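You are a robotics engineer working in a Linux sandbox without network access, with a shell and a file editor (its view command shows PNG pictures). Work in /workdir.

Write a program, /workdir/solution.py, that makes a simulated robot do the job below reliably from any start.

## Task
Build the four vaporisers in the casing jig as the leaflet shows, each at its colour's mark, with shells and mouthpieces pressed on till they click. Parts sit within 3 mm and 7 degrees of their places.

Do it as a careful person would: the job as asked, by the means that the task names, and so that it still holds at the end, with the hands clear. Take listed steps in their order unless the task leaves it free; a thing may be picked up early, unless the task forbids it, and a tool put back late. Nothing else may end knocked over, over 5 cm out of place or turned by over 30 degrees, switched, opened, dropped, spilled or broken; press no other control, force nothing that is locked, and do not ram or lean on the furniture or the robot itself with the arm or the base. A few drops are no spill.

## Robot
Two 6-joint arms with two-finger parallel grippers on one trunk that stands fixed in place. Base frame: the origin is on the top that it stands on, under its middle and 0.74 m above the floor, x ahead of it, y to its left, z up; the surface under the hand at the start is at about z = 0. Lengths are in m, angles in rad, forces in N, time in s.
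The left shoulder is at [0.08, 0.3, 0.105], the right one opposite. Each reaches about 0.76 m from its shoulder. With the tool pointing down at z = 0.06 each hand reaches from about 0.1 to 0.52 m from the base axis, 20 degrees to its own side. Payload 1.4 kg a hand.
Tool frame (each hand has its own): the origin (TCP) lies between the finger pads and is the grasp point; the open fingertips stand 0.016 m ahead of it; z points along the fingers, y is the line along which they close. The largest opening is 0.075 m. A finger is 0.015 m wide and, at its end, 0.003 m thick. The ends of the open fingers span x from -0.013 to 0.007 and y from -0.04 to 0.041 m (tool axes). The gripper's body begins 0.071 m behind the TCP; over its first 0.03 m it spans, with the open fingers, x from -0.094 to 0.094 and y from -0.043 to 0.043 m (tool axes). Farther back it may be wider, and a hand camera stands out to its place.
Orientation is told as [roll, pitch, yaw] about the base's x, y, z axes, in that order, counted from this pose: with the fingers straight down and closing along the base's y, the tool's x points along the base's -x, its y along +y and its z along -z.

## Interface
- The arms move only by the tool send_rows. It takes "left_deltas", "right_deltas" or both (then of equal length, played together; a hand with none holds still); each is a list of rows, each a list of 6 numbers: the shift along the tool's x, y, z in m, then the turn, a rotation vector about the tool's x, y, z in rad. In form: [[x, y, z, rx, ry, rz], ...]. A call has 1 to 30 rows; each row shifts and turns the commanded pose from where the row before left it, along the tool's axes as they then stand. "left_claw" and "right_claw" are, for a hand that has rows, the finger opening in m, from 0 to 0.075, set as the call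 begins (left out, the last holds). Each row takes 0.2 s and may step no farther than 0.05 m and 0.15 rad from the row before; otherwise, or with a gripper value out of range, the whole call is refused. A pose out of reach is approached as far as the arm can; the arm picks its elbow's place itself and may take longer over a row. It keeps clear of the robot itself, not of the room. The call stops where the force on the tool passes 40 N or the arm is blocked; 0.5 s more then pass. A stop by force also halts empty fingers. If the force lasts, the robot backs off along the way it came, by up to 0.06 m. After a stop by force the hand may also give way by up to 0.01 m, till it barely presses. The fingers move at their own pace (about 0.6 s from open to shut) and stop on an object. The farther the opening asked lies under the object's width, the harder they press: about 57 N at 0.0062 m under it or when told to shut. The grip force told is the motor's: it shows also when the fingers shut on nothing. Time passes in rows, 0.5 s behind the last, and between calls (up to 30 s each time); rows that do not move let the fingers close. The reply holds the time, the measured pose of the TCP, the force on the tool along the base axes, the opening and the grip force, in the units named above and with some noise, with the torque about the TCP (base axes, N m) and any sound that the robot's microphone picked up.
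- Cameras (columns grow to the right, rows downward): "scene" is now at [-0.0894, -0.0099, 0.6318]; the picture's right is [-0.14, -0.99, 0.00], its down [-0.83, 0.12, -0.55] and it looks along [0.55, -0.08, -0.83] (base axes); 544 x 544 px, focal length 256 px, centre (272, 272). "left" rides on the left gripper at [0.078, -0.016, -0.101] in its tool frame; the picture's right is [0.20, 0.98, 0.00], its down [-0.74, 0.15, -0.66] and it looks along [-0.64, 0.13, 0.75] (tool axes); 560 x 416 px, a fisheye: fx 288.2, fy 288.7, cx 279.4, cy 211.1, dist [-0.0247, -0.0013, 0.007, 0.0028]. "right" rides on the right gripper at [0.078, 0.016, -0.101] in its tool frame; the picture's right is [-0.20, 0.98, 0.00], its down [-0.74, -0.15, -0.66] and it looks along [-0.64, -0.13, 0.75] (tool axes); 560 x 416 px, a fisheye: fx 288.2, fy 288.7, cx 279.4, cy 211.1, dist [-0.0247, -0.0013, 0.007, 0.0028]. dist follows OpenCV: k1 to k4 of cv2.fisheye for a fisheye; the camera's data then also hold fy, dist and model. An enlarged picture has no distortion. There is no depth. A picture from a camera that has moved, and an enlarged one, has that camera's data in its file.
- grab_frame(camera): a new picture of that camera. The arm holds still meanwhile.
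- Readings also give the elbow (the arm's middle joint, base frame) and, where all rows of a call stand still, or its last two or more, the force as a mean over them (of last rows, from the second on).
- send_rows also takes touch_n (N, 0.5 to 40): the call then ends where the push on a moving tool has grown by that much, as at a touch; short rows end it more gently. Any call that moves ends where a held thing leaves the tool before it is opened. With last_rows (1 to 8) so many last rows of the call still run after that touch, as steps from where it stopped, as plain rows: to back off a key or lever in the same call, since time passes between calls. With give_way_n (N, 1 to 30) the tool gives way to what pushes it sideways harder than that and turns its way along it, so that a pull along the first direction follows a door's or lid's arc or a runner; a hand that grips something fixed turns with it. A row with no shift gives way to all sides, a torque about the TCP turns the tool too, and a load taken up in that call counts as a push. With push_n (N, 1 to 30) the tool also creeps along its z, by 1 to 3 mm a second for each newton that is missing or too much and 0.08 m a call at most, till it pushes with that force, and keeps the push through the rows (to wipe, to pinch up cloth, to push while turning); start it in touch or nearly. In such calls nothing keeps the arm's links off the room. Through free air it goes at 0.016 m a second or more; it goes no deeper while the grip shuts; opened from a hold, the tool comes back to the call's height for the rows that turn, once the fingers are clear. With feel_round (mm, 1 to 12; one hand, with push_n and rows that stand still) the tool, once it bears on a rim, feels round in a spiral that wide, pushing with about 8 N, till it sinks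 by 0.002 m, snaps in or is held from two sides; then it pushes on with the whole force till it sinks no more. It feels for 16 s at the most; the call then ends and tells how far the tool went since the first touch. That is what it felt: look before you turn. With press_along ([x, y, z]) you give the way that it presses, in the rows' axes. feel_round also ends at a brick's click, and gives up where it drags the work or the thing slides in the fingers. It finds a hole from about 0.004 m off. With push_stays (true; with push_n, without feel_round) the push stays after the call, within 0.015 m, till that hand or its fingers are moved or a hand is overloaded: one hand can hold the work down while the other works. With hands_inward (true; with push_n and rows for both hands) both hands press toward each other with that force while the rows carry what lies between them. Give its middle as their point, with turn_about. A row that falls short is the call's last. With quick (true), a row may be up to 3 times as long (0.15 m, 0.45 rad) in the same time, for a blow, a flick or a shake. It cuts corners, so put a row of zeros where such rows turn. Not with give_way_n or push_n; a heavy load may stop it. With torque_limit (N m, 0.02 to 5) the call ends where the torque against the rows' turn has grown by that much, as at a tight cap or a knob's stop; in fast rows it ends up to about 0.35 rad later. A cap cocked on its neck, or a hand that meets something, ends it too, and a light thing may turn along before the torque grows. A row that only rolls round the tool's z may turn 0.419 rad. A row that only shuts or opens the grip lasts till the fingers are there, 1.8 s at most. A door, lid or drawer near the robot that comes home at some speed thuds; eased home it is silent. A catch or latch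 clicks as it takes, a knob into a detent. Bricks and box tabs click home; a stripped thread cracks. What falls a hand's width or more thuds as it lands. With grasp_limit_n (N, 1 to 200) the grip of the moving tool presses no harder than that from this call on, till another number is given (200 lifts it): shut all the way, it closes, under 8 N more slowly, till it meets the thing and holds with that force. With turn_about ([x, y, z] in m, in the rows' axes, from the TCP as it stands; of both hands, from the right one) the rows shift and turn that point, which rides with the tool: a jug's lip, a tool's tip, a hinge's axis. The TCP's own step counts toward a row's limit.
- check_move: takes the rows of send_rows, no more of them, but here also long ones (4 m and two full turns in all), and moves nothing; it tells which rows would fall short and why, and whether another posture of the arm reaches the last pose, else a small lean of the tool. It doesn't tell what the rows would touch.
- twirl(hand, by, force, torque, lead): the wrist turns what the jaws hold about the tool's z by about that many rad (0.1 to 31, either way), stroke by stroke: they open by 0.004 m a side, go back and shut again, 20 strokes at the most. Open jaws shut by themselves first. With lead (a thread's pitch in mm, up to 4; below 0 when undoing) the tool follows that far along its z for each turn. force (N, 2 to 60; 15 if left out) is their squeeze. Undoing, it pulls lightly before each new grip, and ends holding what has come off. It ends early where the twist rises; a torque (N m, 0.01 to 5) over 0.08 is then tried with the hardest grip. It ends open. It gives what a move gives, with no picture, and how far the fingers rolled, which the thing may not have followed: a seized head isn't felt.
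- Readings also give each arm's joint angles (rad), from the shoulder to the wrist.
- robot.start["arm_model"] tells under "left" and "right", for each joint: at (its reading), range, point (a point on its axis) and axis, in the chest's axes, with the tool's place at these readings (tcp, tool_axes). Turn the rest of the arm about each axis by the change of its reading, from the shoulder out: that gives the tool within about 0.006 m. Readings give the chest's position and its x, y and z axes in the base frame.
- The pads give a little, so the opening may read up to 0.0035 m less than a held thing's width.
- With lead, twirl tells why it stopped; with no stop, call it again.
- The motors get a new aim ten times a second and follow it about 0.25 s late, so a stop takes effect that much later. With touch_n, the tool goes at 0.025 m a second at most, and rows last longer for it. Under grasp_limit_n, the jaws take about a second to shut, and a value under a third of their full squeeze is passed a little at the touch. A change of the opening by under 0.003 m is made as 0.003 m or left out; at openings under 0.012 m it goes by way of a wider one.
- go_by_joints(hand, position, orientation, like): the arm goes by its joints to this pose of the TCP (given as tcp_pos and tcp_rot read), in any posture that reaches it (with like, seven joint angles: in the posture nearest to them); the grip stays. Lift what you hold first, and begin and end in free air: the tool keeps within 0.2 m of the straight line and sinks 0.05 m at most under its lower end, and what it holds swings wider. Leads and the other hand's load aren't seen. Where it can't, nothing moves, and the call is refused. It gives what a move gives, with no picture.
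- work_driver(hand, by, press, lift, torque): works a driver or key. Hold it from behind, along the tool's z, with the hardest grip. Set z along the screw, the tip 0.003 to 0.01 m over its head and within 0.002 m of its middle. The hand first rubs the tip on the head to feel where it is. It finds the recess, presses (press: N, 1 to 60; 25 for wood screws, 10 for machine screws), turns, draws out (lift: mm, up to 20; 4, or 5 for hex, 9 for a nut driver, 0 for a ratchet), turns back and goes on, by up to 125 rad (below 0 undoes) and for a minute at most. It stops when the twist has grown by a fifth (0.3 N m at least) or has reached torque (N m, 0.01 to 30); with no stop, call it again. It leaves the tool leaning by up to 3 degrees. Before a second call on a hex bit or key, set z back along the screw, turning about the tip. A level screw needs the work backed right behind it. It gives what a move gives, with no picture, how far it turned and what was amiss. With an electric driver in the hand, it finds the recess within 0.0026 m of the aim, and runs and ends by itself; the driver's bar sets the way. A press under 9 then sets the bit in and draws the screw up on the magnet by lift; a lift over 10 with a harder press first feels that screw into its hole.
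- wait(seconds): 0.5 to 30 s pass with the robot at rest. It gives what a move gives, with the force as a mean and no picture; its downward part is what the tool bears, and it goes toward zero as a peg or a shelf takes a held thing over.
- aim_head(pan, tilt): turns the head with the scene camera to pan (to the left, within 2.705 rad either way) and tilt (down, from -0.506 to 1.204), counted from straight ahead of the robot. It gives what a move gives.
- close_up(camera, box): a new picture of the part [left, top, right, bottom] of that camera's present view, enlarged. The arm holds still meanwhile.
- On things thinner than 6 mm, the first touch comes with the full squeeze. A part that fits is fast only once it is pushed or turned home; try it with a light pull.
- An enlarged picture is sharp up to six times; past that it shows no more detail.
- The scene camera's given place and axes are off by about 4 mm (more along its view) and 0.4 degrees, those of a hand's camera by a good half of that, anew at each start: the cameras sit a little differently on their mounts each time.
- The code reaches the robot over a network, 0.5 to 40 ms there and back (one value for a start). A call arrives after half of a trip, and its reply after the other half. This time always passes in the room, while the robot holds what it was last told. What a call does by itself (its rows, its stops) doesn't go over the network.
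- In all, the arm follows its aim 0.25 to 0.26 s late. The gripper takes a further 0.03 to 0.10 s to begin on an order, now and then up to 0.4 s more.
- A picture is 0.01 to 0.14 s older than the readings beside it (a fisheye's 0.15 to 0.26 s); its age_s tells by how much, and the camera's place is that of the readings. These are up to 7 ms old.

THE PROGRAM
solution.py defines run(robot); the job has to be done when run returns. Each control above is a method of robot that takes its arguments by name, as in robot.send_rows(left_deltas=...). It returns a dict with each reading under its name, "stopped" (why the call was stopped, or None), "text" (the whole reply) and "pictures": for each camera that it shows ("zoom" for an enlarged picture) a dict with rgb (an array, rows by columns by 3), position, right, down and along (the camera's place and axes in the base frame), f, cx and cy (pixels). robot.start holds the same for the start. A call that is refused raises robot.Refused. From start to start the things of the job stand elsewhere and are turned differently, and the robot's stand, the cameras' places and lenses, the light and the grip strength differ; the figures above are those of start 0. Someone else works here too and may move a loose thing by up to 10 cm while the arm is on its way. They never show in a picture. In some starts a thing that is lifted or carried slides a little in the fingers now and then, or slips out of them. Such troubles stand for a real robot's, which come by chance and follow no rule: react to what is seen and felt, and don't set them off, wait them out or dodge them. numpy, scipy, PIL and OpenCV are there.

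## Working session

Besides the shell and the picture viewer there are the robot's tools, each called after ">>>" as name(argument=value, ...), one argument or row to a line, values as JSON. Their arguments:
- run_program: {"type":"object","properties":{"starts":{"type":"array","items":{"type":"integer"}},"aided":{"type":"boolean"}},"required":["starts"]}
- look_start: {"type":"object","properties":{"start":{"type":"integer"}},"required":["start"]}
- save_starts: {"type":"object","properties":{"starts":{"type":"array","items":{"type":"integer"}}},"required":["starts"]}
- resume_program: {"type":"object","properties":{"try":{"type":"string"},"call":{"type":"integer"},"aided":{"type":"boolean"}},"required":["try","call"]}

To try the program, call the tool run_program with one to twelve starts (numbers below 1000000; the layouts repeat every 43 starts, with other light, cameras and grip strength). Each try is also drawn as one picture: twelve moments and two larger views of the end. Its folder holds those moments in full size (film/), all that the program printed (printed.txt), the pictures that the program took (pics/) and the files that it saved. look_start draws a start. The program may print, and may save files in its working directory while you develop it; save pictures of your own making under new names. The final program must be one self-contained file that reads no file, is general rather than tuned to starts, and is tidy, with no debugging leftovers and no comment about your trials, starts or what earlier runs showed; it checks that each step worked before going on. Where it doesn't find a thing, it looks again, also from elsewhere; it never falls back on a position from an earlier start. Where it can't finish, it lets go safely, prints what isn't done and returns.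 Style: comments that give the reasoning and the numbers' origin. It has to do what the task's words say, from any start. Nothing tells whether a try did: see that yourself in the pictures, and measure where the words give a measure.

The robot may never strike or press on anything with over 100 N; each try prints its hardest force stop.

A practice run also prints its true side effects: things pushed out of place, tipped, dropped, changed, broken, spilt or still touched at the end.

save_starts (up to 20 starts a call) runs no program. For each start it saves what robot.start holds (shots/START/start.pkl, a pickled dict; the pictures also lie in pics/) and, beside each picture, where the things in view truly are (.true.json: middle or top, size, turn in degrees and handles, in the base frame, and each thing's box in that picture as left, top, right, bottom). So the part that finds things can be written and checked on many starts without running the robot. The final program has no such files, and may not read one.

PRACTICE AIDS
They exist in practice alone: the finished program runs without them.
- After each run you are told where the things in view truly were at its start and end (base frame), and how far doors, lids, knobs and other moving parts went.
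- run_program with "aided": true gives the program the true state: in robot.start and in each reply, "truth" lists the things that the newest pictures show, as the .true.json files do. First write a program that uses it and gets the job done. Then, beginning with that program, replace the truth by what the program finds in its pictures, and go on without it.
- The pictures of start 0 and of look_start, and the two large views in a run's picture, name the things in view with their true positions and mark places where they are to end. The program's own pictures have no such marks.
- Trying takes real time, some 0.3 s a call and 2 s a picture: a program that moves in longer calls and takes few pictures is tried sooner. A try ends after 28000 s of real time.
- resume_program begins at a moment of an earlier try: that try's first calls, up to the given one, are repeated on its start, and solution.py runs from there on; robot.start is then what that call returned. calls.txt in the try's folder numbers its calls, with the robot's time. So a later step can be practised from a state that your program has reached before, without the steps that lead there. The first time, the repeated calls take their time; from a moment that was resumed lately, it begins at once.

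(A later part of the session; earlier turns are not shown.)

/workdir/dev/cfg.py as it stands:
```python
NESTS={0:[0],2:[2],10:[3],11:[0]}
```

```bash
cd /workdir && cat src/a_geom.py src/b_shape.py src/c_parts.py
```

```text
import functools
import itertools

import cv2
import numpy as np
from scipy.spatial import ConvexHull
from scipy.spatial.transform import Rotation
import devlog as dev  # DEV

# ---------------------------------------------------------------------------
# Geometry. Poses are 4x4 matrices; lengths in m, angles in rad.
# ---------------------------------------------------------------------------
MM = 0.001
DEG = np.pi / 180
UP = np.array([0.0, 0.0, 1.0])
DOWN = np.diag([-1.0, 1.0, -1.0])  # the tool's axes at roll = pitch = yaw = 0


def norm(v):
    return float(np.sqrt(np.dot(v, v)))


def unit(v):
    return v / (np.linalg.norm(v, axis=-1, keepdims=True) + 1e-12)


def wrap(angle, period=2 * np.pi):
    return (angle + period / 2) % period - period / 2


def skew(v):
    return np.array([[0, -v[2], v[1]], [v[2], 0, -v[0]], [-v[1], v[0], 0]])


def rot(v):
    """Rotation matrix of a rotation vector."""
    return cv2.Rodrigues(np.array(v, float))[0]


def rotvec(R):
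    return Rotation.from_matrix(R).as_rotvec()


def rx(a):
    c, s = np.cos(a), np.sin(a)
    return np.array([[1, 0, 0], [0, c, -s], [0, s, c]])


def ry(a):
    c, s = np.cos(a), np.sin(a)
    return np.array([[c, 0, s], [0, 1, 0], [-s, 0, c]])


def rz(a):
    c, s = np.cos(a), np.sin(a)
    return np.array([[c, -s, 0], [s, c, 0], [0, 0, 1]])


def pose(R=None, p=(0, 0, 0)):
    T = np.eye(4)
    if R is not None:
        T[:3, :3] = R
    T[:3, 3] = p
    return T


def shift(x=0.0, y=0.0, z=0.0):
    return pose(None, (x, y, z))


def inv(T):
    return pose(T[:3, :3].T, -T[:3, :3].T @ T[:3, 3])


def apply(T, P):
    return np.asarray(P) @ T[:3, :3].T + T[:3, 3]


def nudge(T, d):
    """T shifted by d[:3] and turned about its own origin by d[3:], both in the outer axes."""
    return pose(rot(d[3:]) @ T[:3, :3], T[:3, 3] + d[:3])


def gap(A, B):
    """The nudge that takes pose A to pose B."""
    return np.r_[B[:3, 3] - A[:3, 3], rotvec(B[:3, :3] @ A[:3, :3].T)]


def turn6(R):
    """R as it acts on a nudge."""
    return np.kron(np.eye(2), R)


def spread(shifts, turns, R=None):
    """Covariance of a nudge from its deviations in mm and degrees, along the axes R."""
    S = np.diag(np.r_[np.ones(3) * shifts * MM, np.ones(3) * turns * DEG] ** 2)
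    return S if R is None else turn6(R) @ S @ turn6(R).T


def ramp(x, lo, hi):
    return np.clip((x - lo) / (hi - lo), 0, 1)
from a_geom import *  # DEV


# ---------------------------------------------------------------------------
# Shapes: every thing is a union of painted convex pieces.
# ---------------------------------------------------------------------------
BENCH, RED, YELLOW, BLUE, PURPLE, WHITE, BLACK, MIXED, LIGHT = range(9)
COLOURS = {RED: "red", YELLOW: "yellow", BLUE: "blue", PURPLE: "purple"}


def ring(z, length, width, radius=0.0, x=0.0, y=0.0):
    """Corner points (m) of a rounded rectangle given in mm."""
    arc = np.linspace(0, np.pi / 2, 7 if radius > 4.5 else 4 if radius > 0 else 1)
    points = []
    for k, (sx, sy) in enumerate(((1, 1), (-1, 1), (-1, -1), (1, -1))):
        for a in arc + k * np.pi / 2:
            points.append((x + sx * (length / 2 - radius) + radius * np.cos(a),
                           y + sy * (width / 2 - radius) + radius * np.sin(a), z))
    return np.array(points) * MM


def along_edges(A, B, spacing):
    """Evenly spaced points on the segments A-B, with the index of each one's segment."""
    counts = np.maximum(1, np.round(np.linalg.norm(B - A, axis=1) / spacing)).astype(int)
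    index = np.repeat(np.arange(len(A)), counts)
    part = np.concatenate([(np.arange(n) + 0.5) / n for n in counts])[:, None]
    return A[index] + part * (B - A)[index], index


class Piece:
    """The convex hull of some points."""

    def __init__(self, paint, *points, dark=False):
        self.paint, self.dark = paint, dark
        hull = ConvexHull(np.vstack(points))
        self.corners = hull.points[hull.vertices]
        self.middle, self.span = self.corners.mean(0), (self.corners[:, 2].min(), self.corners[:, 2].max())
        self.planes = np.unique(hull.equations.round(6), axis=0)
        normals = hull.equations[:, :3]
        edges = [(*np.delete(hull.simplices[i], k), i, j)
                 for i, row in enumerate(hull.neighbors) for k, j in enumerate(row)
                 if i < j and normals[i] @ normals[j] < 0.9995]
        a, b, i, j = np.array(edges).T
        self.edges = hull.points[a], hull.points[b], normals[i], normals[j]


class Shape:
    """Pieces, and points on their edges that a picture can be searched for."""

    def __init__(self, pieces, spacing=2 * MM):
        self.pieces = pieces
        self.corners = np.vstack([p.corners for p in pieces])
        self.low, self.high = self.corners.min(0), self.corners.max(0)
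        self.centre = (self.low + self.high) / 2
        self.radius = np.linalg.norm(self.corners - self.centre, axis=1).max()
        A, B, n1, n2 = (np.vstack(column) for column in zip(*(p.edges for p in pieces)))
        self.points, i = along_edges(A, B, spacing)
        self.tangents, self.n1, self.n2 = unit(B - A)[i], n1[i], n2[i]
        self.crease = (self.n1 * self.n2).sum(1) < 0.8
        self.planes = np.vstack([p.planes for p in pieces])
        self.first = np.cumsum([0] + [len(p.planes) for p in pieces[:-1]])
        self.paints = np.array([p.paint for p in pieces])

    def hit(self, T, rays):
        """Depth and piece where rays from the origin first meet the shape at pose T."""
        eye = inv(T)[:3, 3]
        slope = (rays @ T[:3, :3] @ self.planes[:, :3].T).astype(np.float32)
        height = (self.planes[:, :3] @ eye + self.planes[:, 3]).astype(np.float32)
        t = -height / np.where(np.abs(slope) < 1e-9, np.float32(1e-9), slope)
        enter = np.maximum.reduceat(np.where(slope < 0, t, -np.inf), self.first, axis=1)
        leave = np.minimum.reduceat(np.where(slope >= 0, t, np.inf), self.first, axis=1)
        enter[(enter > leave) | (enter < 0)] = np.inf
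        nearest = enter.argmin(1)
        return enter[np.arange(len(rays)), nearest], nearest

    def distance(self, P):
        """Signed distance of points from the shape; a little too small beside corners."""
        heights = P @ self.planes[:, :3].T + self.planes[:, 3]
        return np.maximum.reduceat(heights, self.first, axis=1).min(1)


def block(paint, z0, z1, *outline, **place):
    return Piece(paint, ring(z0, *outline, **place), ring(z1, *outline, **place))


def hollow(paint, z, *outline):
    """The mouth of a hollow in a face at height z, as a dark film on that face."""
    return Piece(paint, ring(z - 0.03, *outline), ring(z + 0.03, *outline), dark=True)
from b_shape import *  # DEV

# ---------------------------------------------------------------------------
# The things of the job. Sizes are in mm, measured from their outlines in enlarged pictures.
# A part's origin is the middle of its underside as built, z up, x along its length.
# ---------------------------------------------------------------------------
BODY = (38, 24, 9)  # length, width and corner radius of cap, shell and mouthpiece
SPIGOT = (33.7, 19.7, 7)  # what cap and mouthpiece push into the shell


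def inset(outline, by):
    return tuple(size - k * by for size, k in zip(outline, (2, 2, 1)))


def cap_shape(paint):
    spigot = Piece(paint, ring(9, *SPIGOT), ring(15.7, *SPIGOT), ring(17, *inset(SPIGOT, 1.3)))
    return Shape([block(paint, 0, 9, *BODY), spigot, hollow(paint, 17, 29, 15, 2)])


def shell_shape(paint):
    pieces = [block(paint, 0, 61.9, *BODY), block(WHITE, 61.9, 67, *BODY), block(paint, 67, 73, *BODY)]
    return Shape(pieces + [hollow(paint, z, 34, 20, 7) for z in (0, 73)])


def mouthpiece_shape(paint):
    root, tip = (23.5, 10.4, 4.8), (22.6, 10.4, 4.8)
    return Shape([Piece(paint, ring(0, *inset(SPIGOT, 1)), ring(1, *SPIGOT), ring(5, *SPIGOT)),
                  Piece(paint, ring(5, *BODY), ring(12.5, *BODY), ring(19.4, *root)),
                  Piece(paint, ring(19.4, *root), ring(30.2, *tip), ring(31.5, *inset(tip, 1.3))),
                  hollow(paint, 0, 27, 13, 4), hollow(paint, 31.5, 9, 3, 1.4)])


def core_shape(_):
    """Battery towards -x, circuit board towards +x, pad and pin on top."""
    pad, battery = (31.6, 18.4, 8), (20.6, 13, 1.6)
    return Shape([Piece(WHITE, ring(38, *pad), ring(69.3, *pad), ring(70.5, *inset(pad, 1.2))),
                  Piece(BLUE, ring(3.4, *inset(battery, 1), x=-2), ring(4.4, *battery, x=-2),
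                        ring(20.3, *battery, x=-2), ring(21.3, *inset(battery, 1), x=-2)),
                  block(BLACK, 21.3, 38, 21.8, 14.3, 6.9, x=-1.1),
                  block(MIXED, 0, 38, 4.7, 14, x=10.6),
                  block(WHITE, 70.5, 80, 2.1, 2.1, 1), hollow(WHITE, 70.5, 9, 9, 4.4)])


def seal_shape(_):
    boss = (16, 9, 2.5)
    return Shape([block(WHITE, 0, 1.9, 32, 18, 6.8),
                  Piece(WHITE, ring(1.9, *boss), ring(13, *boss), ring(13.6, *inset(boss, 0.6))),
                  hollow(BLACK, 13.6, 3.3, 3.3, 1.6)], spacing=1.5 * MM)


PITCH = 62  # from nest to nest
PLATE = 6  # the jig's top
NEST = 5.25  # a nest's rim over the plate


def jig_shape():
    """x runs from the red to the purple nest, y away from the marks; z = 0 is the bench."""
    pieces = [block(WHITE, 0, PLATE, 263, 69.5, y=-5.5)]
    for k, colour in enumerate(COLOURS):
        x = (k - 1.5) * PITCH
        pieces.append(block(BLACK, PLATE, PLATE + NEST, 52.1, 38.05, 4.4, x=x))
        pieces.append(block(MIXED, PLATE + NEST, PLATE + NEST + 0.05, 43, 29, 10, x=x))
        pieces.append(block(colour, PLATE - 0.1, PLATE + 0.1, 36, 13, x=x, y=-30.45))
    return Shape(pieces, spacing=3 * MM)


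JIG = jig_shape()

# Sections through a finger: z, x from, x to, inner and outer face counted from the opening.
FINGER = [(16, -7.2, 5.5, -0.1, 2.8), (-11.1, -30.9, 5.2, 0.85, 7.9), (-46, -62.3, 4.9, 3.0, 22.8),
          (-56, -94, 4.9, 3.5, 26), (-75, -94, 4.9, 3.5, 26)]


def fingers_shape(opening):
    """The gripper as its own camera sees it, in the tool's frame."""
    pieces = [block(MIXED, -100, -71, 112, 90, x=-38)]
    for side in (1, -1):
        cuts = [np.array([(x, side * (opening / MM / 2 + y), z) for x in (x0, x1) for y in (y0, y1)]) * MM
                for z, x0, x1, y0, y1 in FINGER]
        pieces += [Piece(BLACK, *cuts[:2]), Piece(BLACK, *cuts[1:3]), Piece(MIXED, *cuts[2:])]
    return Shape(pieces)


RACK = Shape([block(BLACK, 0, 4, 244, 40)]
             + [block(BLACK, 4, 20, 42, 28, 3, x=(k - 1.5) * PITCH) for k in range(4)], spacing=3 * MM)
LEAFLET = Shape([Piece(WHITE, ring(0, 424, 190, y=95), ring(258, 424, 4, y=152))], spacing=6 * MM)
LID_HANDLE = block(BLUE, 90, 111.3, 15.3, 55.2, 4)
LID = Shape([LID_HANDLE, block(MIXED, 0, 92, 118, 200)], spacing=6 * MM)
POLE_FOOT = Shape([block(MIXED, 0, 45, 110, 110, 54)], spacing=1)
ARM_FOOT = Shape([block(MIXED, 0, 135, 72, 72, 30, x=4)], spacing=1)
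UPPER_ARM = Shape([block(MIXED, 10, 300, 80, 80, 15)], spacing=1)
ARM_PLATE = Shape([block(BLACK, 0, 3, 72, 204)], spacing=1)


class Kind:
    """A kind of part.

    level: height (mm) of its underside over the plate when built; entry: the same when it
    just clears what it goes onto. rests: the ways it may be found, as (turn from upright,
    how usual). lies: those in which it may be laid down, as (turn, cost). tips_back: tilts
    (degrees) from which it falls upright. lean: the most that the tool may lean to build it in.
    """

    def __init__(self, name, build, level, entry, rests, lies, tips_back=(), lean=60, symmetric=True):
        self.name, self.level, self.entry, self.symmetric = name, level * MM, entry * MM, symmetric
        self.coloured = build not in (core_shape, seal_shape)
        self.shapes = {paint: build(paint) for paint in (COLOURS if self.coloured else [WHITE])}
        self.centre = next(iter(self.shapes.values())).centre
        self.rests, self.lies = [(np.eye(3), 1.0)] + rests, lies
        self.tips_back, self.lean = tips_back, lean * DEG


def sides(turn, degrees, weight):
    return [(turn(sign * degrees * DEG), weight) for sign in (1, -1)]


CAP = Kind("end cap", cap_shape, 0, NEST, [(rx(np.pi), 0.5), (rx(90 * DEG), 0.4)],
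           sides(rx, 90, 2), tips_back=(15, 30))
CORE = Kind("core", core_shape, 2, 17, sides(rx, 86, 1) + sides(rx, 69, 0.9) + sides(ry, 86, 0.8)
            + sides(ry, 67, 0.9), sides(rx, 86, 0), symmetric=False)
SHELL = Kind("shell", shell_shape, 9, 82, [(rx(90 * DEG), 1), (ry(90 * DEG), 0.5), (rx(np.pi), 0.6)],
             sides(rx, 90, 0))
SEAL = Kind("top seal", seal_shape, 72.5, 82, [(rx(np.pi), 0.4), (rx(110 * DEG), 0.5)],
            sides(rx, 110, 2), tips_back=(15, 30), lean=40)
MOUTHPIECE = Kind("mouthpiece", mouthpiece_shape, 77, 86.5, [(rx(111 * DEG), 1), (rx(np.pi), 0.4)],
                  sides(rx, 111, 0), tips_back=(12, 24), lean=80)
STEPS = (CAP, CORE, SHELL, SEAL, MOUTHPIECE)  # the leaflet's order


class Thing:
    """Something on the bench. T is its pose, None while it has not been found."""

    def __init__(self, name, shape, T=None, kind=None, paint=None):
        self.name, self.shape, self.T, self.kind, self.paint = name, shape, T, kind, paint
        self.doubt = None  # covariance of T

    @property
    def middle(self):
        return apply(self.T, self.shape.centre)


def new_parts():
    return [Thing(f"{COLOURS[colour]} {kind.name}" if kind.coloured else kind.name,
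                  kind.shapes[colour if kind.coloured else WHITE], None, kind, colour if kind.coloured else WHITE)
            for kind in STEPS for colour in COLOURS]
```

```bash
cd /workdir && cat src/d_view.py src/devlog.py
```

```text
from b_shape import *  # DEV


# ---------------------------------------------------------------------------
# Pictures, and the fit of a shape's pose to the edges in one.
# ---------------------------------------------------------------------------
BENCH_RGB = np.array([0.66, 1.0, 0.85])  # the green mat, in the light that makes white white


def white_balance(rgb, otherwise=np.full(3, 1 / 120)):
    """Gains that bring the mat in this picture to BENCH_RGB; each camera has its own cast."""
    x = rgb.reshape(-1, 3).astype(float)
    r, g, b = x.T
    mat = (g > 1.2 * r) & (g > 1.02 * b) & (b > 1.05 * r) & (g > 40)
    return BENCH_RGB / np.median(x[mat], 0) if mat.mean() > 0.03 else otherwise


def paints_of(colour):
    """How much each balanced colour looks like each paint, from 0 to 1.

    Ratios of the channels hardly change in shade. As (log R/G, log B/G) the mat lies at
    (-0.4, -0.15), red at (1.1, -0.1), yellow at (0.2, -1.3), blue at (-0.55, 0.6), purple
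    at (0.45, 0.85) and greys at 0; the ramps lie about halfway between.
    """
    logs = np.log(np.maximum(colour, 0) + np.float32(0.04))
    a, b = logs[..., 0] - logs[..., 1], logs[..., 2] - logs[..., 1]
    light = logs.max(-1)
    red = ramp(a - np.abs(b), 0.15, 0.45)
    yellow = ramp(-b - np.maximum(a, 0), 0.3, 0.6)
    blue = np.minimum(ramp(b - 0.3 * a, 0.22, 0.5), ramp(-a, 0.0, 0.2))
    purple = np.minimum(np.minimum(ramp(b, 0.18, 0.42), ramp(a, -0.1, 0.1)), ramp(b - 0.5 * a, 0, 0.2))
    rest = np.maximum(1 - red - yellow - blue - purple, 0)
    bench = rest * ramp(-a, 0.16, 0.32) * ramp(light, -1.3, -0.95)
    grey = rest - bench
    return np.stack([bench, red, yellow, blue, purple, grey * ramp(light, -0.75, -0.4),
                     grey * ramp(-light, 0.1, 0.45), grey, light], -1)


def camera_pose(picture):
    u, _, v = np.linalg.svd(np.array([picture[k] for k in ("right", "down", "along")], float).T)
    return pose(u @ v, picture["position"])


class View:
    """A picture with its camera. `C` is the best guess of the camera's true pose."""

    def __init__(self, picture, gains, C=None):
        self.image = picture["rgb"].astype(np.float32) * gains.astype(np.float32)
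        self.size = np.array(self.image.shape[1::-1])
        self.f = np.array([picture["f"], picture.get("fy", picture["f"])])
        self.centre = np.array([picture["cx"], picture["cy"]]) - 0.5  # pixels count from their corner
        self.dist = picture.get("dist")
        self.C = camera_pose(picture) if C is None else C
        self.maps = {}

    def project(self, P):
        """Pixels of points given in the camera's frame."""
        P = np.asarray(P)
        if self.dist is None:
            return P[..., :2] / np.maximum(P[..., 2:], 1e-3) * self.f + self.centre
        r = np.linalg.norm(P[..., :2], axis=-1, keepdims=True) + 1e-12
        t = np.arctan2(r, P[..., 2:])
        t = t * np.polyval([*self.dist[::-1], 1], np.minimum(t, 1.2) ** 2)
        return P[..., :2] * t / r * self.f + self.centre

    def pixels(self, P):
        return self.project(apply(inv(self.C), P))

    def rays(self, uv):
        xy = (np.asarray(uv, float) - self.centre) / self.f
        if self.dist is not None:
            r = np.linalg.norm(xy, axis=-1, keepdims=True) + 1e-12
            t = r
            for _ in range(3):
                t = r / np.polyval([*self.dist[::-1], 1], np.minimum(t, 1.2) ** 2)
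            xy = xy * np.tan(np.minimum(t, 1.5)) / r
        return unit(np.concatenate([xy, np.ones_like(xy[..., :1])], -1))

    def on_plane(self, uv, z):
        d = self.rays(uv) @ self.C[:3, :3].T
        return self.C[:3, 3] + d * (z - self.C[2, 3]) / d[..., 2:]

    def inside(self, uv, margin=0):
        return ((uv >= margin) & (uv <= self.size - 1 - margin)).all(-1)

    def sample(self, uv):
        return cv2.remap(self.image, uv.astype(np.float32), None, cv2.INTER_LINEAR,
                         borderMode=cv2.BORDER_REPLICATE)

    def paint_map(self, step):
        """Paints of the picture shrunk `step` times."""
        if step not in self.maps:
            small = cv2.resize(self.image, None, fx=1 / step, fy=1 / step, interpolation=cv2.INTER_AREA)
            self.maps[step] = paints_of(small if step > 1 else cv2.GaussianBlur(small, (0, 0), 0.7))
        return self.maps[step]


class Outline:
    """The edge points of a shape at pose T (camera frame) that the picture should show.

    Two rays, just either side of each point, tell which paints meet there, and whether
    one of the `others` (shape, pose) hides it. `key` is the paint whose map should step
    down along the normal where `sign` is 1, up where it is -1; `sign` 0 marks a mere crease.
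    """

    def __init__(self, view, shape, T, others=(), most=260, creases=False):
        eye = inv(T)[:3, 3]
        sight = unit(eye - shape.points)
        f1, f2 = (shape.n1 * sight).sum(1), (shape.n2 * sight).sum(1)
        chosen = np.flatnonzero((f1 * f2 < 0) | ((f1 > 0) & (f2 > 0) & shape.crease))
        P = apply(T, shape.points[chosen])
        chosen = chosen[view.inside(view.project(P), 4) & (P[:, 2] > 0.02)]
        if len(chosen) > 2 * most:
            chosen = chosen[np.linspace(0, len(chosen) - 1, 2 * most).astype(int)]
        P = apply(T, shape.points[chosen])
        uv, depth = view.project(P), np.linalg.norm(P, axis=1)
        run = unit(view.project(P + 1e-4 * shape.tangents[chosen] @ T[:3, :3].T) - uv)
        normal = run[:, ::-1] * (1, -1)
        aside = np.maximum(1.5, 0.35 * MM * view.f[0] / depth)[:, None] * normal
        rays = view.rays(np.vstack([uv - aside, uv + aside]))
        own, piece = shape.hit(T, rays)
        paint = np.where(np.isinf(own), BENCH, shape.paints[piece])
        met, depths = own.copy(), np.tile(depth, 2)
        for other, pose_ in others:
            centre = apply(pose_, other.centre)
            near = np.flatnonzero(np.linalg.norm(np.cross(rays, centre), axis=1) < other.radius)
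            if len(near):
                t, piece = other.hit(pose_, rays[near])
                closer = t < met[near]
                met[near[closer]], paint[near[closer]] = t[closer], other.paints[piece[closer]]
        in_front = (met < depths - 4 * MM).reshape(2, -1)
        hidden = in_front.all(0) | (in_front & (met < own).reshape(2, -1)).any(0)
        mine = np.isfinite(own).reshape(2, -1)
        before, after = paint.reshape(2, -1)
        seen = ~hidden & mine.any(0) & (before != MIXED) & (after != MIXED)
        # The more telling paint is the key: a colour before white; black is told by lightness.
        rank = np.array([1, 3, 3, 3, 3, 2, 0, 0, 0])
        first = rank[before] + 0.5 * mine[0] >= rank[after] + 0.5 * mine[1]
        key, sign = np.where(first, before, after), np.where(first, 1, -1)
        key[((before == BLACK) | (after == BLACK)) & (rank[key] < 3)] = LIGHT
        sign[before == after] = 0
        keep = np.flatnonzero(seen & ((sign != 0) | creases))
        self.points, self.uv, self.normal = shape.points[chosen[keep]], uv[keep], normal[keep]
        self.key, self.sign = key[keep], sign[keep]
        self.view = view

    def __len__(self):
        return len(self.points)

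    def move(self, T):
        self.uv = self.view.project(apply(T, self.points))

    def search(self, reach):
        """Offset (px) along each normal to the best edge within reach, and its strength."""
        w = 2 if reach < 5 else int(2 + reach / 5)
        s = np.arange(-reach - w - 1, reach + w + 2)
        line = self.uv[:, None] + s[None, :, None] * self.normal[:, None]
        side = self.normal[:, None, ::-1] * (1, -1)
        colour = sum(self.view.sample(line + k * side) for k in (-1, 0, 1)) / 3
        n = np.arange(len(self))
        level = paints_of(colour)[n, :, self.key]
        total = np.cumsum(np.pad(level, ((0, 0), (1, 0))), 1)
        at = np.arange(w + 1, len(s) - w - 1)
        step = (total[:, at] - total[:, at - w] - total[:, at + w + 1] + total[:, at + 1]) / w
        step = np.minimum(step * self.sign[:, None] * np.where(self.key == LIGHT, 1.6, 1)[:, None], 1)
        logs = np.log(np.maximum(colour, 0) + 0.1)
        plain = np.minimum(3.5 * np.abs(logs[:, at + 1] - logs[:, at - 1]).max(2), 1)
        step = np.where(self.sign[:, None] == 0, plain, step) * self.view.inside(line[:, at], 1)
        best = (step * np.exp(-0.5 * (s[at] / (reach + 1.0)) ** 2)).argmax(1)
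        strength, i = step[n, best], at[best]
        # The paint maps are not linear in a blurred edge; its true place is where the
        # colour itself changes fastest.
        window = colour[n[:, None], i[:, None] + np.arange(-3, 4)]
        change = np.diff(window, axis=1) @ unit(window[:, -1] - window[:, 0])[..., None]
        weight = np.maximum(change[..., 0] - 0.4 * change.max(1), 0) + 1e-9
        return s[i] + weight @ np.arange(-2.5, 3) / weight.sum(1), strength

    def slide(self, reach, spread_px=None):
        """The shift of the whole outline (px) that suits the paint maps best, and how well."""
        step = int(np.clip(round(reach / 16), 1, 6))
        maps = self.view.paint_map(step)
        use = np.flatnonzero(self.sign)[::max(1, len(self) // 120)]
        k = np.arange(-(reach // step), reach // step + 1, dtype=np.int32)
        du, dv = (g.ravel() for g in np.meshgrid(k, k))
        score = 0
        for way in (-1, 1):
            u, v = np.round((self.uv[use] + 0.5) / step - 0.5 + way * 1.6 * self.normal[use]).astype(np.int32).T
            values = maps[np.clip(v[:, None] + dv, 0, maps.shape[0] - 1),
                          np.clip(u[:, None] + du, 0, maps.shape[1] - 1), self.key[use, None]]
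            score = score - way * self.sign[use, None] * values
        score = np.clip(score, -1, 1).mean(0)
        best = (score - 0.05 * (du * du + dv * dv) * (step / reach) ** 2).argmax()
        return np.array([du[best], dv[best]]) * step, score[best]


class Fit:
    """Pose T of a shape in the camera's frame, from a guess with covariance `prior`.

    `support` is the share of its outline that is found on an edge, `info` what the picture
    alone tells about the pose (inverse covariance), `count` the number of points in view.
    """

    def __init__(self, view, shape, guess, prior, others=(), slack=3 * MM, start=None, most=260):
        self.T = guess.copy() if start is None else start.copy()
        self.support, self.sharpness, self.count = 0.0, 0.0, 0
        self.info, self.pull = np.zeros((6, 6)), np.zeros(6)
        middle = apply(self.T, shape.centre)
        depth = norm(middle) if shape.radius < 0.06 else max(0.6 * norm(middle), 0.1)
        scale = view.f[0] / depth
        reach = int(np.clip(slack * scale, 3, 100))
        if reach > 14:
            outline = Outline(view, shape, self.T, others, most)
            if len(outline) < 12:
                return
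            duv = outline.slide(reach)[0]
            uv = outline.uv.mean(0)
            distance = np.linalg.norm(apply(self.T, outline.points), axis=1).mean()
            self.T[:3, 3] += (view.rays(uv + duv) - view.rays(uv)) * distance
            reach = int(np.clip(reach / 3, 10, 20))
        belief = np.linalg.inv(prior)
        reaches = [reach] * 2 + [r for r in (12, 8, 5) if r < reach] + [3, 3]
        for k, reach in enumerate(reaches):
            if k % 2 == 0 or k == len(reaches) - 1:
                outline = Outline(view, shape, self.T, others, most)
            if len(outline) < 12:
                return
            outline.move(self.T)
            offset, strength = outline.search(reach)
            target = outline.uv + offset[:, None] * outline.normal
            found = ramp(strength, 0.2, 0.5)
            for width in (0.6, 0.35, 0.25):
                P = apply(self.T, outline.points)
                uv = view.project(P)
                slope = np.stack([((view.project(P + 1e-5 * e) - uv) * outline.normal).sum(1)
                                  for e in np.eye(3)], 1) / 1e-5
                J = np.hstack([slope, np.cross(P - self.T[:3, 3], slope)])
                miss = ((target - uv) * outline.normal).sum(1)
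                soft = max(reach * width, 0.2 * MM * scale)
                weight = found / (1 + (miss / soft) ** 2) ** 2
                # Neighbouring points share their errors: count them as 40 independent ones,
                # each off by the blur (0.35 px) and the model's own error (0.1 mm).
                weight *= min(1, 40 / len(miss)) / (0.35 ** 2 + (0.1 * MM * scale) ** 2 + 0.1 * (reach - 3))
                self.info, pull = (J.T * weight) @ J, (J.T * weight) @ miss
                step = np.linalg.solve(self.info + belief, pull + belief @ gap(self.T, guess))
                self.T = nudge(self.T, step)
                self.pull = pull - self.info @ step
        self.count = len(outline)
        self.support = float((found * (np.abs(miss) < max(1.5, 0.45 * MM * scale))).mean())
        self.sharpness = float((found * np.exp(-(miss / max(0.8, 0.3 * MM * scale)) ** 2)).mean())
        self.outline, self.miss, self.found = outline, miss, found  # DEV
"""Development logging; not part of the solution."""
import os, pickle, time, re
import numpy as np, cv2
np.set_printoptions(precision=2, suppress=True, linewidth=200)
ON=False; n=0; clock=0.0; T0=time.time(); file=None; CFG={}
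def begin(robot):
    global ON,file,CFG
    ON=True; file=open('dev.txt','w'); os.makedirs('fits',exist_ok=True)
    exec(open('/workdir/dev/cfg.py').read(),CFG)
def say(*a):
    if ON: print('%4.0f %4.0f'%(clock,time.time()-T0),*a,file=file,flush=True)
calls=0
def reply(arm):
    global clock
    clock=arm.reply['clock']
    for l in arm.reply['text'].split('\n'):
        if not re.match(r'(left|right)[_ ](tcp|ft|mean|gripper|grasp|joint|elbow)|clock|chest|head',l): say('   !',l[:260])
def six(d): return '(%s)mm (%s)deg'%(' '.join('%.1f'%(x*1e3) for x in d[:3]),' '.join('%.1f'%np.degrees(x) for x in d[3:]))
def fit(view,fits,tag):
    global n
    if not ON: return
    fits=fits if isinstance(fits,(list,tuple)) else [fits]
    im=np.ascontiguousarray(np.clip(view.image*125,0,255).astype('u1')[...,::-1])
    for f in fits:
        if hasattr(f,'outline') and f.count:
            f.outline.move(f.T)
            for (u,v),m,g in zip(f.outline.uv,f.miss,f.found):
                cv2.circle(im,(int(u*16),int(v*16)),14,(255,0,255) if g>.5 and abs(m)<2 else (0,255,255),-1,cv2.LINE_AA,4)
    n+=1; cv2.putText(im,'%d %s %.0fs'%(n,tag,clock),(4,16),0,0.5,(255,255,255),1,cv2.LINE_AA)
    cv2.imwrite('fits/%03d.jpg'%n,im,[1,88])
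    say('   #%d'%n,tag,' '.join('sup %.2f n %d'%(f.support,f.count) for f in fits))
def keep(name,obj):
    if ON: pickle.dump(obj,open(name+'.pkl','wb'))
def scene(view,parts):
    if not ON: return
    global n
    from d_view import Outline,inv
    im=np.ascontiguousarray(np.clip(view.image*125,0,255).astype('u1')[...,::-1])
    for p in parts:
        if p.T is not None:
            for u,v in Outline(view,p.shape,inv(view.C)@p.T,most=60).uv: cv2.circle(im,(int(u*16),int(v*16)),14,(255,0,255),-1,cv2.LINE_AA,4)
    n+=1; cv2.imwrite('fits/%03d.jpg'%n,im,[1,88]); say('   #%d scene; missing'%n,[p.name for p in parts if p.T is None])
def start_number(): return int(re.search(r'start(\d+)',os.getcwd()).group(1))
def choose(job): return [job.nests[k] for k in CFG.get('NESTS',{}).get(start_number(),range(4))]
```

```bash
cd /workdir && cat src/e_find.py
```

```text
from c_parts import *  # DEV
from d_view import *  # DEV


def find_jig(view):
    """The jig's pose from a picture of the bench, or None."""
    cell = 3 * MM
    x, y = np.meshgrid(np.arange(0.1, 0.5, cell), np.arange(-0.55, 0.55, cell), indexing="ij")
    uv = view.pixels(np.stack([x, y, np.full_like(x, 6 * MM)], -1))
    flat = paints_of(view.sample(uv)) * view.inside(uv)[..., None]
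    best = (0, None)
    for yaw in np.arange(-120, -59, 3) * DEG:
        score = 0
        for k, colour in enumerate(COLOURS):
            for paint, across, size in ((colour, -30, (3, 9)), (BLACK, 16, (2, 12)), (BLACK, -16, (2, 12))):
                d = rz(yaw) @ [(k - 1.5) * 62 * MM, across * MM, 0] / cell
                mean = cv2.blur(flat[..., paint], size[::-1])
                moved = cv2.warpAffine(mean, np.float32([[1, 0, -d[1]], [0, 1, -d[0]]]), mean.shape[::-1])
                score = score + moved * (1 if paint == colour else 0.25)
        at = np.unravel_index(score.argmax(), score.shape)
        best = max(best, (score[at], (x[at], y[at], yaw)), key=lambda b: b[0])
    if best[0] < 2.2:
        return None
    x, y, yaw = best[1]
    return pose(rz(yaw), (x, y, 0))


def locate(view, shape, guess, prior, others=(), slack=3 * MM, most=260):
    """A Fit with poses and covariance in the world's frame; its result is in `world`."""
    back = inv(view.C)
    R = turn6(back[:3, :3])
    fit = Fit(view, shape, back @ guess, R @ prior @ R.T, [(o.shape, back @ o.T) for o in others], slack, most=most)
    fit.world = view.C @ fit.T
    return fit


def draw(canvas, view, shape, T, step, corner=(0, 0), label=None):
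    """Paints a shape at world pose T into a picture shrunk `step` times, far pieces first."""
    M = inv(view.C) @ T
    eye = inv(M)[:3, 3]
    for piece in sorted(shape.pieces, key=lambda p: -(abs(eye[2] - np.clip(eye[2], *p.span))
                                                      + 0.01 * norm(eye - p.middle))):
        P = apply(M, piece.corners)
        if P[:, 2].min() > 0.01:
            uv = (view.project(P) + 0.5) / step - 0.5 - corner
            hull = cv2.convexHull(np.clip(uv * 16, -1e6, 1e6).astype(np.int32))
            cv2.fillConvexPoly(canvas, hull, int(piece.paint if label is None else label), cv2.LINE_8, 4)


def resting(shape, R, xy, floor=0.0):
    """The pose with turn R that has its middle over xy and its lowest corner on the floor."""
    return pose(R, (*(xy - (R @ shape.centre)[:2]), floor - (shape.corners @ R[2]).min()))


class Search:
    """Looks for parts in a view, by what they would add to a drawing of the things known.

    Each patch of paint that the drawing lacks is compared with every way a missing part
    can lie. The best few are fitted to the edges, and the one that explains most is kept.
    `flat` things lie under parts; `screens` may hide them; `zone` tells where parts can be.
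    """

    def __init__(self, view, flat, screens, zone, distance):
        self.view, self.flat, self.screens, self.zone = view, list(flat), list(screens), zone
        self.step = max(1, round(1.3 * MM * view.f[0] / distance))
        self.paints = view.paint_map(self.step)
        self.parts = []

    def floor(self, P):
        """What a part at P most likely stands on: the jig's plate or the bench."""
        x, y, _ = apply(inv(self.flat[0].T), P)
        return PLATE * MM * (JIG.low[0] < x < JIG.high[0] and JIG.low[1] < y < JIG.high[1])

    def gains(self):
        """For each paint, what a pixel gains by being drawn in it instead of as it is."""
        view, size = self.view, self.paints.shape[:2]
        labels, front, blind = (np.zeros(size, np.uint8) for _ in range(3))
        for thing in self.flat + sorted(self.parts, key=lambda t: -norm(t.middle - view.C[:3, 3])):
            draw(labels, view, thing.shape, thing.T, self.step)
        for things, canvas in ((self.parts, front), (self.screens, blind)):
            for thing in things:
                draw(canvas, view, thing.shape, thing.T, self.step, label=1)
        now = np.take_along_axis(self.paints, labels[..., None], 2)
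        gain = self.paints[..., :LIGHT] - now
        # Where a known part is drawn, a new one may as well lie behind it.
        gain[front > 0] = np.maximum(gain[front > 0], -0.15)
        gain[blind > 0] = np.minimum(gain[blind > 0], 0) * 0.3
        return gain

    def patches(self, gain, paint):
        """Box and area of each unexplained patch of a paint."""
        mask = cv2.morphologyEx((gain[..., paint] > 0.5).astype(np.uint8), cv2.MORPH_OPEN, np.ones((3, 3)))
        _, _, stats, centres = cv2.connectedComponentsWithStats(mask)
        for (x, y, w, h, area), centre in zip(stats[1:], centres[1:]):
            P = self.view.on_plane((centre + 0.5) * self.step - 0.5, 15 * MM)
            pixel = norm(P - self.view.C[:3, 3]) * self.step / self.view.f[0]
            if 50 < area * (pixel / MM) ** 2 < 9000 and self.zone(P):
                yield (x, y, w, h), area

    def template(self, shape, T):
        """A small drawing of the shape, and where its corner lies."""
        uv = (self.view.pixels(apply(T, shape.corners)) + 0.5) / self.step - 0.5
        corner = np.floor(uv.min(0)).astype(int) - 3
        size = np.minimum(np.ceil(uv.max(0)).astype(int) + 4 - corner, 400)
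        canvas = np.zeros(size[::-1], np.uint8)
        draw(canvas, self.view, shape, T, self.step, corner)
        return canvas, corner

    @staticmethod
    def window(gain, corner, size):
        out = np.zeros((size[1], size[0], gain.shape[2]), np.float32)
        low, high = np.maximum(corner, 0), np.minimum(corner + size, gain.shape[1::-1])
        if (high > low).all():
            (a, b), (c, d) = low - corner, high - corner
            out[b:d, a:c] = gain[low[1]:high[1], low[0]:high[0]]
        return out

    def scores(self, gain, part, canvas, low, size):
        """The gain of a drawing at each place in a window, less the same paint just outside it."""
        area = self.window(gain, low, size)
        rim = cv2.dilate((canvas > 0).astype(np.uint8), np.ones((5, 5))) > (canvas > 0)
        layers = [(np.maximum(area[..., part.paint], 0), -0.6 * rim)]
        layers += [(area[..., p], canvas == p) for p in set(part.shape.paints)]
        return sum(cv2.matchTemplate(np.ascontiguousarray(a), b.astype(np.float32), cv2.TM_CCORR) for a, b in layers)

    def guesses(self, gain, part, box, area):
        """The best place and heading for each way the part can lie on a patch."""
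        view, shape = self.view, part.shape
        centre = (np.array(box[:2]) + np.array(box[2:]) / 2) * self.step
        for rest, usual in part.kind.rests:
            half = part.kind.symmetric and abs(rest[2, 2]) > 0.99
            height = resting(shape, rest, np.zeros(2))[2, 3] + (rest @ shape.centre)[2]
            floor = self.floor(view.on_plane(centre, height))
            height += floor
            xy = view.on_plane(centre, height)[:2]
            found = []
            for yaw in np.arange(0, 180 if half else 360, 15) * DEG:
                T = resting(shape, rz(yaw) @ rest, xy, floor)
                canvas, corner = self.template(shape, T)
                if (canvas == part.paint).sum() > 5 * area:
                    continue
                v, u = np.nonzero(canvas == part.paint)
                if len(u) == 0:
                    continue
                # Slide it so that its main paint covers the patch, or any piece of a larger one.
                play = np.abs(np.array(box[2:]) - (np.ptp(u), np.ptp(v))) // 2 + 4
                low = np.array(box[:2]) + np.array(box[2:]) // 2 - ((u.min() + u.max()) // 2, (v.min() + v.max()) // 2) - play
                scores = self.scores(gain, part, canvas, low, 2 * play + canvas.shape[::-1])
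                _, score, _, at = cv2.minMaxLoc(scores)
                moved = view.on_plane(centre + (low + at - corner) * self.step, height)[:2]
                found.append((score * (0.9 + 0.1 * usual), yaw, usual, resting(shape, rz(yaw) @ rest, moved, floor)))
            found.sort(key=lambda f: -f[0])
            other = [f for f in found if abs(wrap(f[1] - found[0][1], np.pi if half else 2 * np.pi)) > 50 * DEG]
            for score, _, usual, T in found[:1] + other[:1]:
                yield score, part, usual, T

    def shading(self, shape, T, canvas, corner):
        """Correlation of the picture's lightness with the rule that tops are light and hollows dark."""
        v, u = np.nonzero(canvas)
        uv = np.stack([u, v], 1) + corner
        uv = uv[((uv >= 0) & (uv < self.paints.shape[1::-1])).all(1)][::max(1, len(uv) // 400)]
        rays = self.view.rays((uv + 0.5) * self.step - 0.5)
        M = inv(self.view.C) @ T
        depth, piece = shape.hit(M, rays)
        use = np.isfinite(depth) & (shape.paints[piece] == shape.paints[0])
        if use.sum() < 20:
            return 0.0
        P = apply(inv(M), rays[use] * depth[use, None])
        normals = np.stack([shape.distance(P + 1e-5 * e) - shape.distance(P - 1e-5 * e) for e in np.eye(3)], 1)
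        model = np.where([shape.pieces[i].dark for i in piece[use]], -0.6, unit(normals) @ T[2, :3])
        light = self.paints[uv[use, 1], uv[use, 0], LIGHT]
        model, light = model - model.mean(), light - light.mean()
        return float(model @ light / np.sqrt((model @ model + 0.02 * len(P)) * (light @ light + 0.005 * len(P))))

    def judge(self, gain, part, usual, T):
        """Fits a guess to the edges. Returns how likely it is beside other readings, how well it
        suits the picture (about 3.4 for a part in plain view, under 2.5 for a false one), and its pose."""
        near = [t for t in self.flat + self.parts + self.screens
                if t in self.screens or norm(t.middle - T[:3, 3]) < t.shape.radius + 0.15]
        loose = 7 if part.kind is CORE and T[2, 2] < 0.9 else 0.7
        fit = locate(self.view, part.shape, T, spread([4, 4, loose * 0.6], [loose, loose, 10]), near, 4 * MM, 120)
        canvas, corner = self.template(part.shape, fit.world)
        size = np.array(canvas.shape[::-1])
        score = float(self.scores(gain, part, canvas, corner, size)[0, 0])
        if score < 0.2 * max((canvas > 0).sum(), 10) or not self.zone(apply(fit.world, part.shape.centre)):
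            return -np.inf, 0.0, T
        match = np.take_along_axis(self.window(self.paints, corner, size), canvas[..., None], 2)[canvas > 0].mean()
        back = inv(self.view.C)
        lines = Outline(self.view, part.shape, fit.T, [(t.shape, back @ t.T) for t in near], 150, creases=True)
        creases = lines.search(1)[1][lines.sign == 0] if len(lines) else []
        suits = (match + fit.support + (np.mean(creases) if len(creases) > 8 else 0.4)
                 + self.shading(part.shape, fit.world, canvas, corner))
        area = score * (self.step * norm(fit.T[:3, 3]) / self.view.f[0] / MM) ** 2
        return np.log(area) + suits + 0.5 * fit.sharpness + 0.7 * usual, suits, fit.world

    def run(self, missing, known=()):
        """Gives each missing part that is seen its pose; returns those parts."""
        self.parts, missing, readings, found = list(known), list(missing), {}, []
        while missing:
            gain, options = self.gains(), []
            for paint in {part.paint for part in missing}:
                kinds = {p.kind: p for p in missing if p.paint == paint}
                for box, area in self.patches(gain, paint):
                    key = (paint, *box, area)
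                    if key not in readings:
                        guesses = sorted((g for p in kinds.values() for g in self.guesses(gain, p, box, area)),
                                         key=lambda g: -g[0])
                        readings[key] = [(*self.judge(gain, *g[1:]), g[1].kind) for g in guesses[:8]
                                         if g[0] > max(0.62 * guesses[0][0], 0.2 * area)]
                    options += [(likely, T, kinds[kind], key) for likely, suits, T, kind in readings[key]
                                if kind in kinds and suits > 2.45]
            if not options:
                break
            _, T, part, key = max(options, key=lambda option: option[0])
            part.T, readings[key] = T, []
            missing.remove(part)
            self.parts.append(part)
            found.append(part)
            # Readings of other patches that this part has just explained are void.
            for key, old in list(readings.items()):
                if any(norm(apply(r[2], r[3].centre) - part.middle) < 0.06 for r in old):
                    del readings[key]
        return found
```

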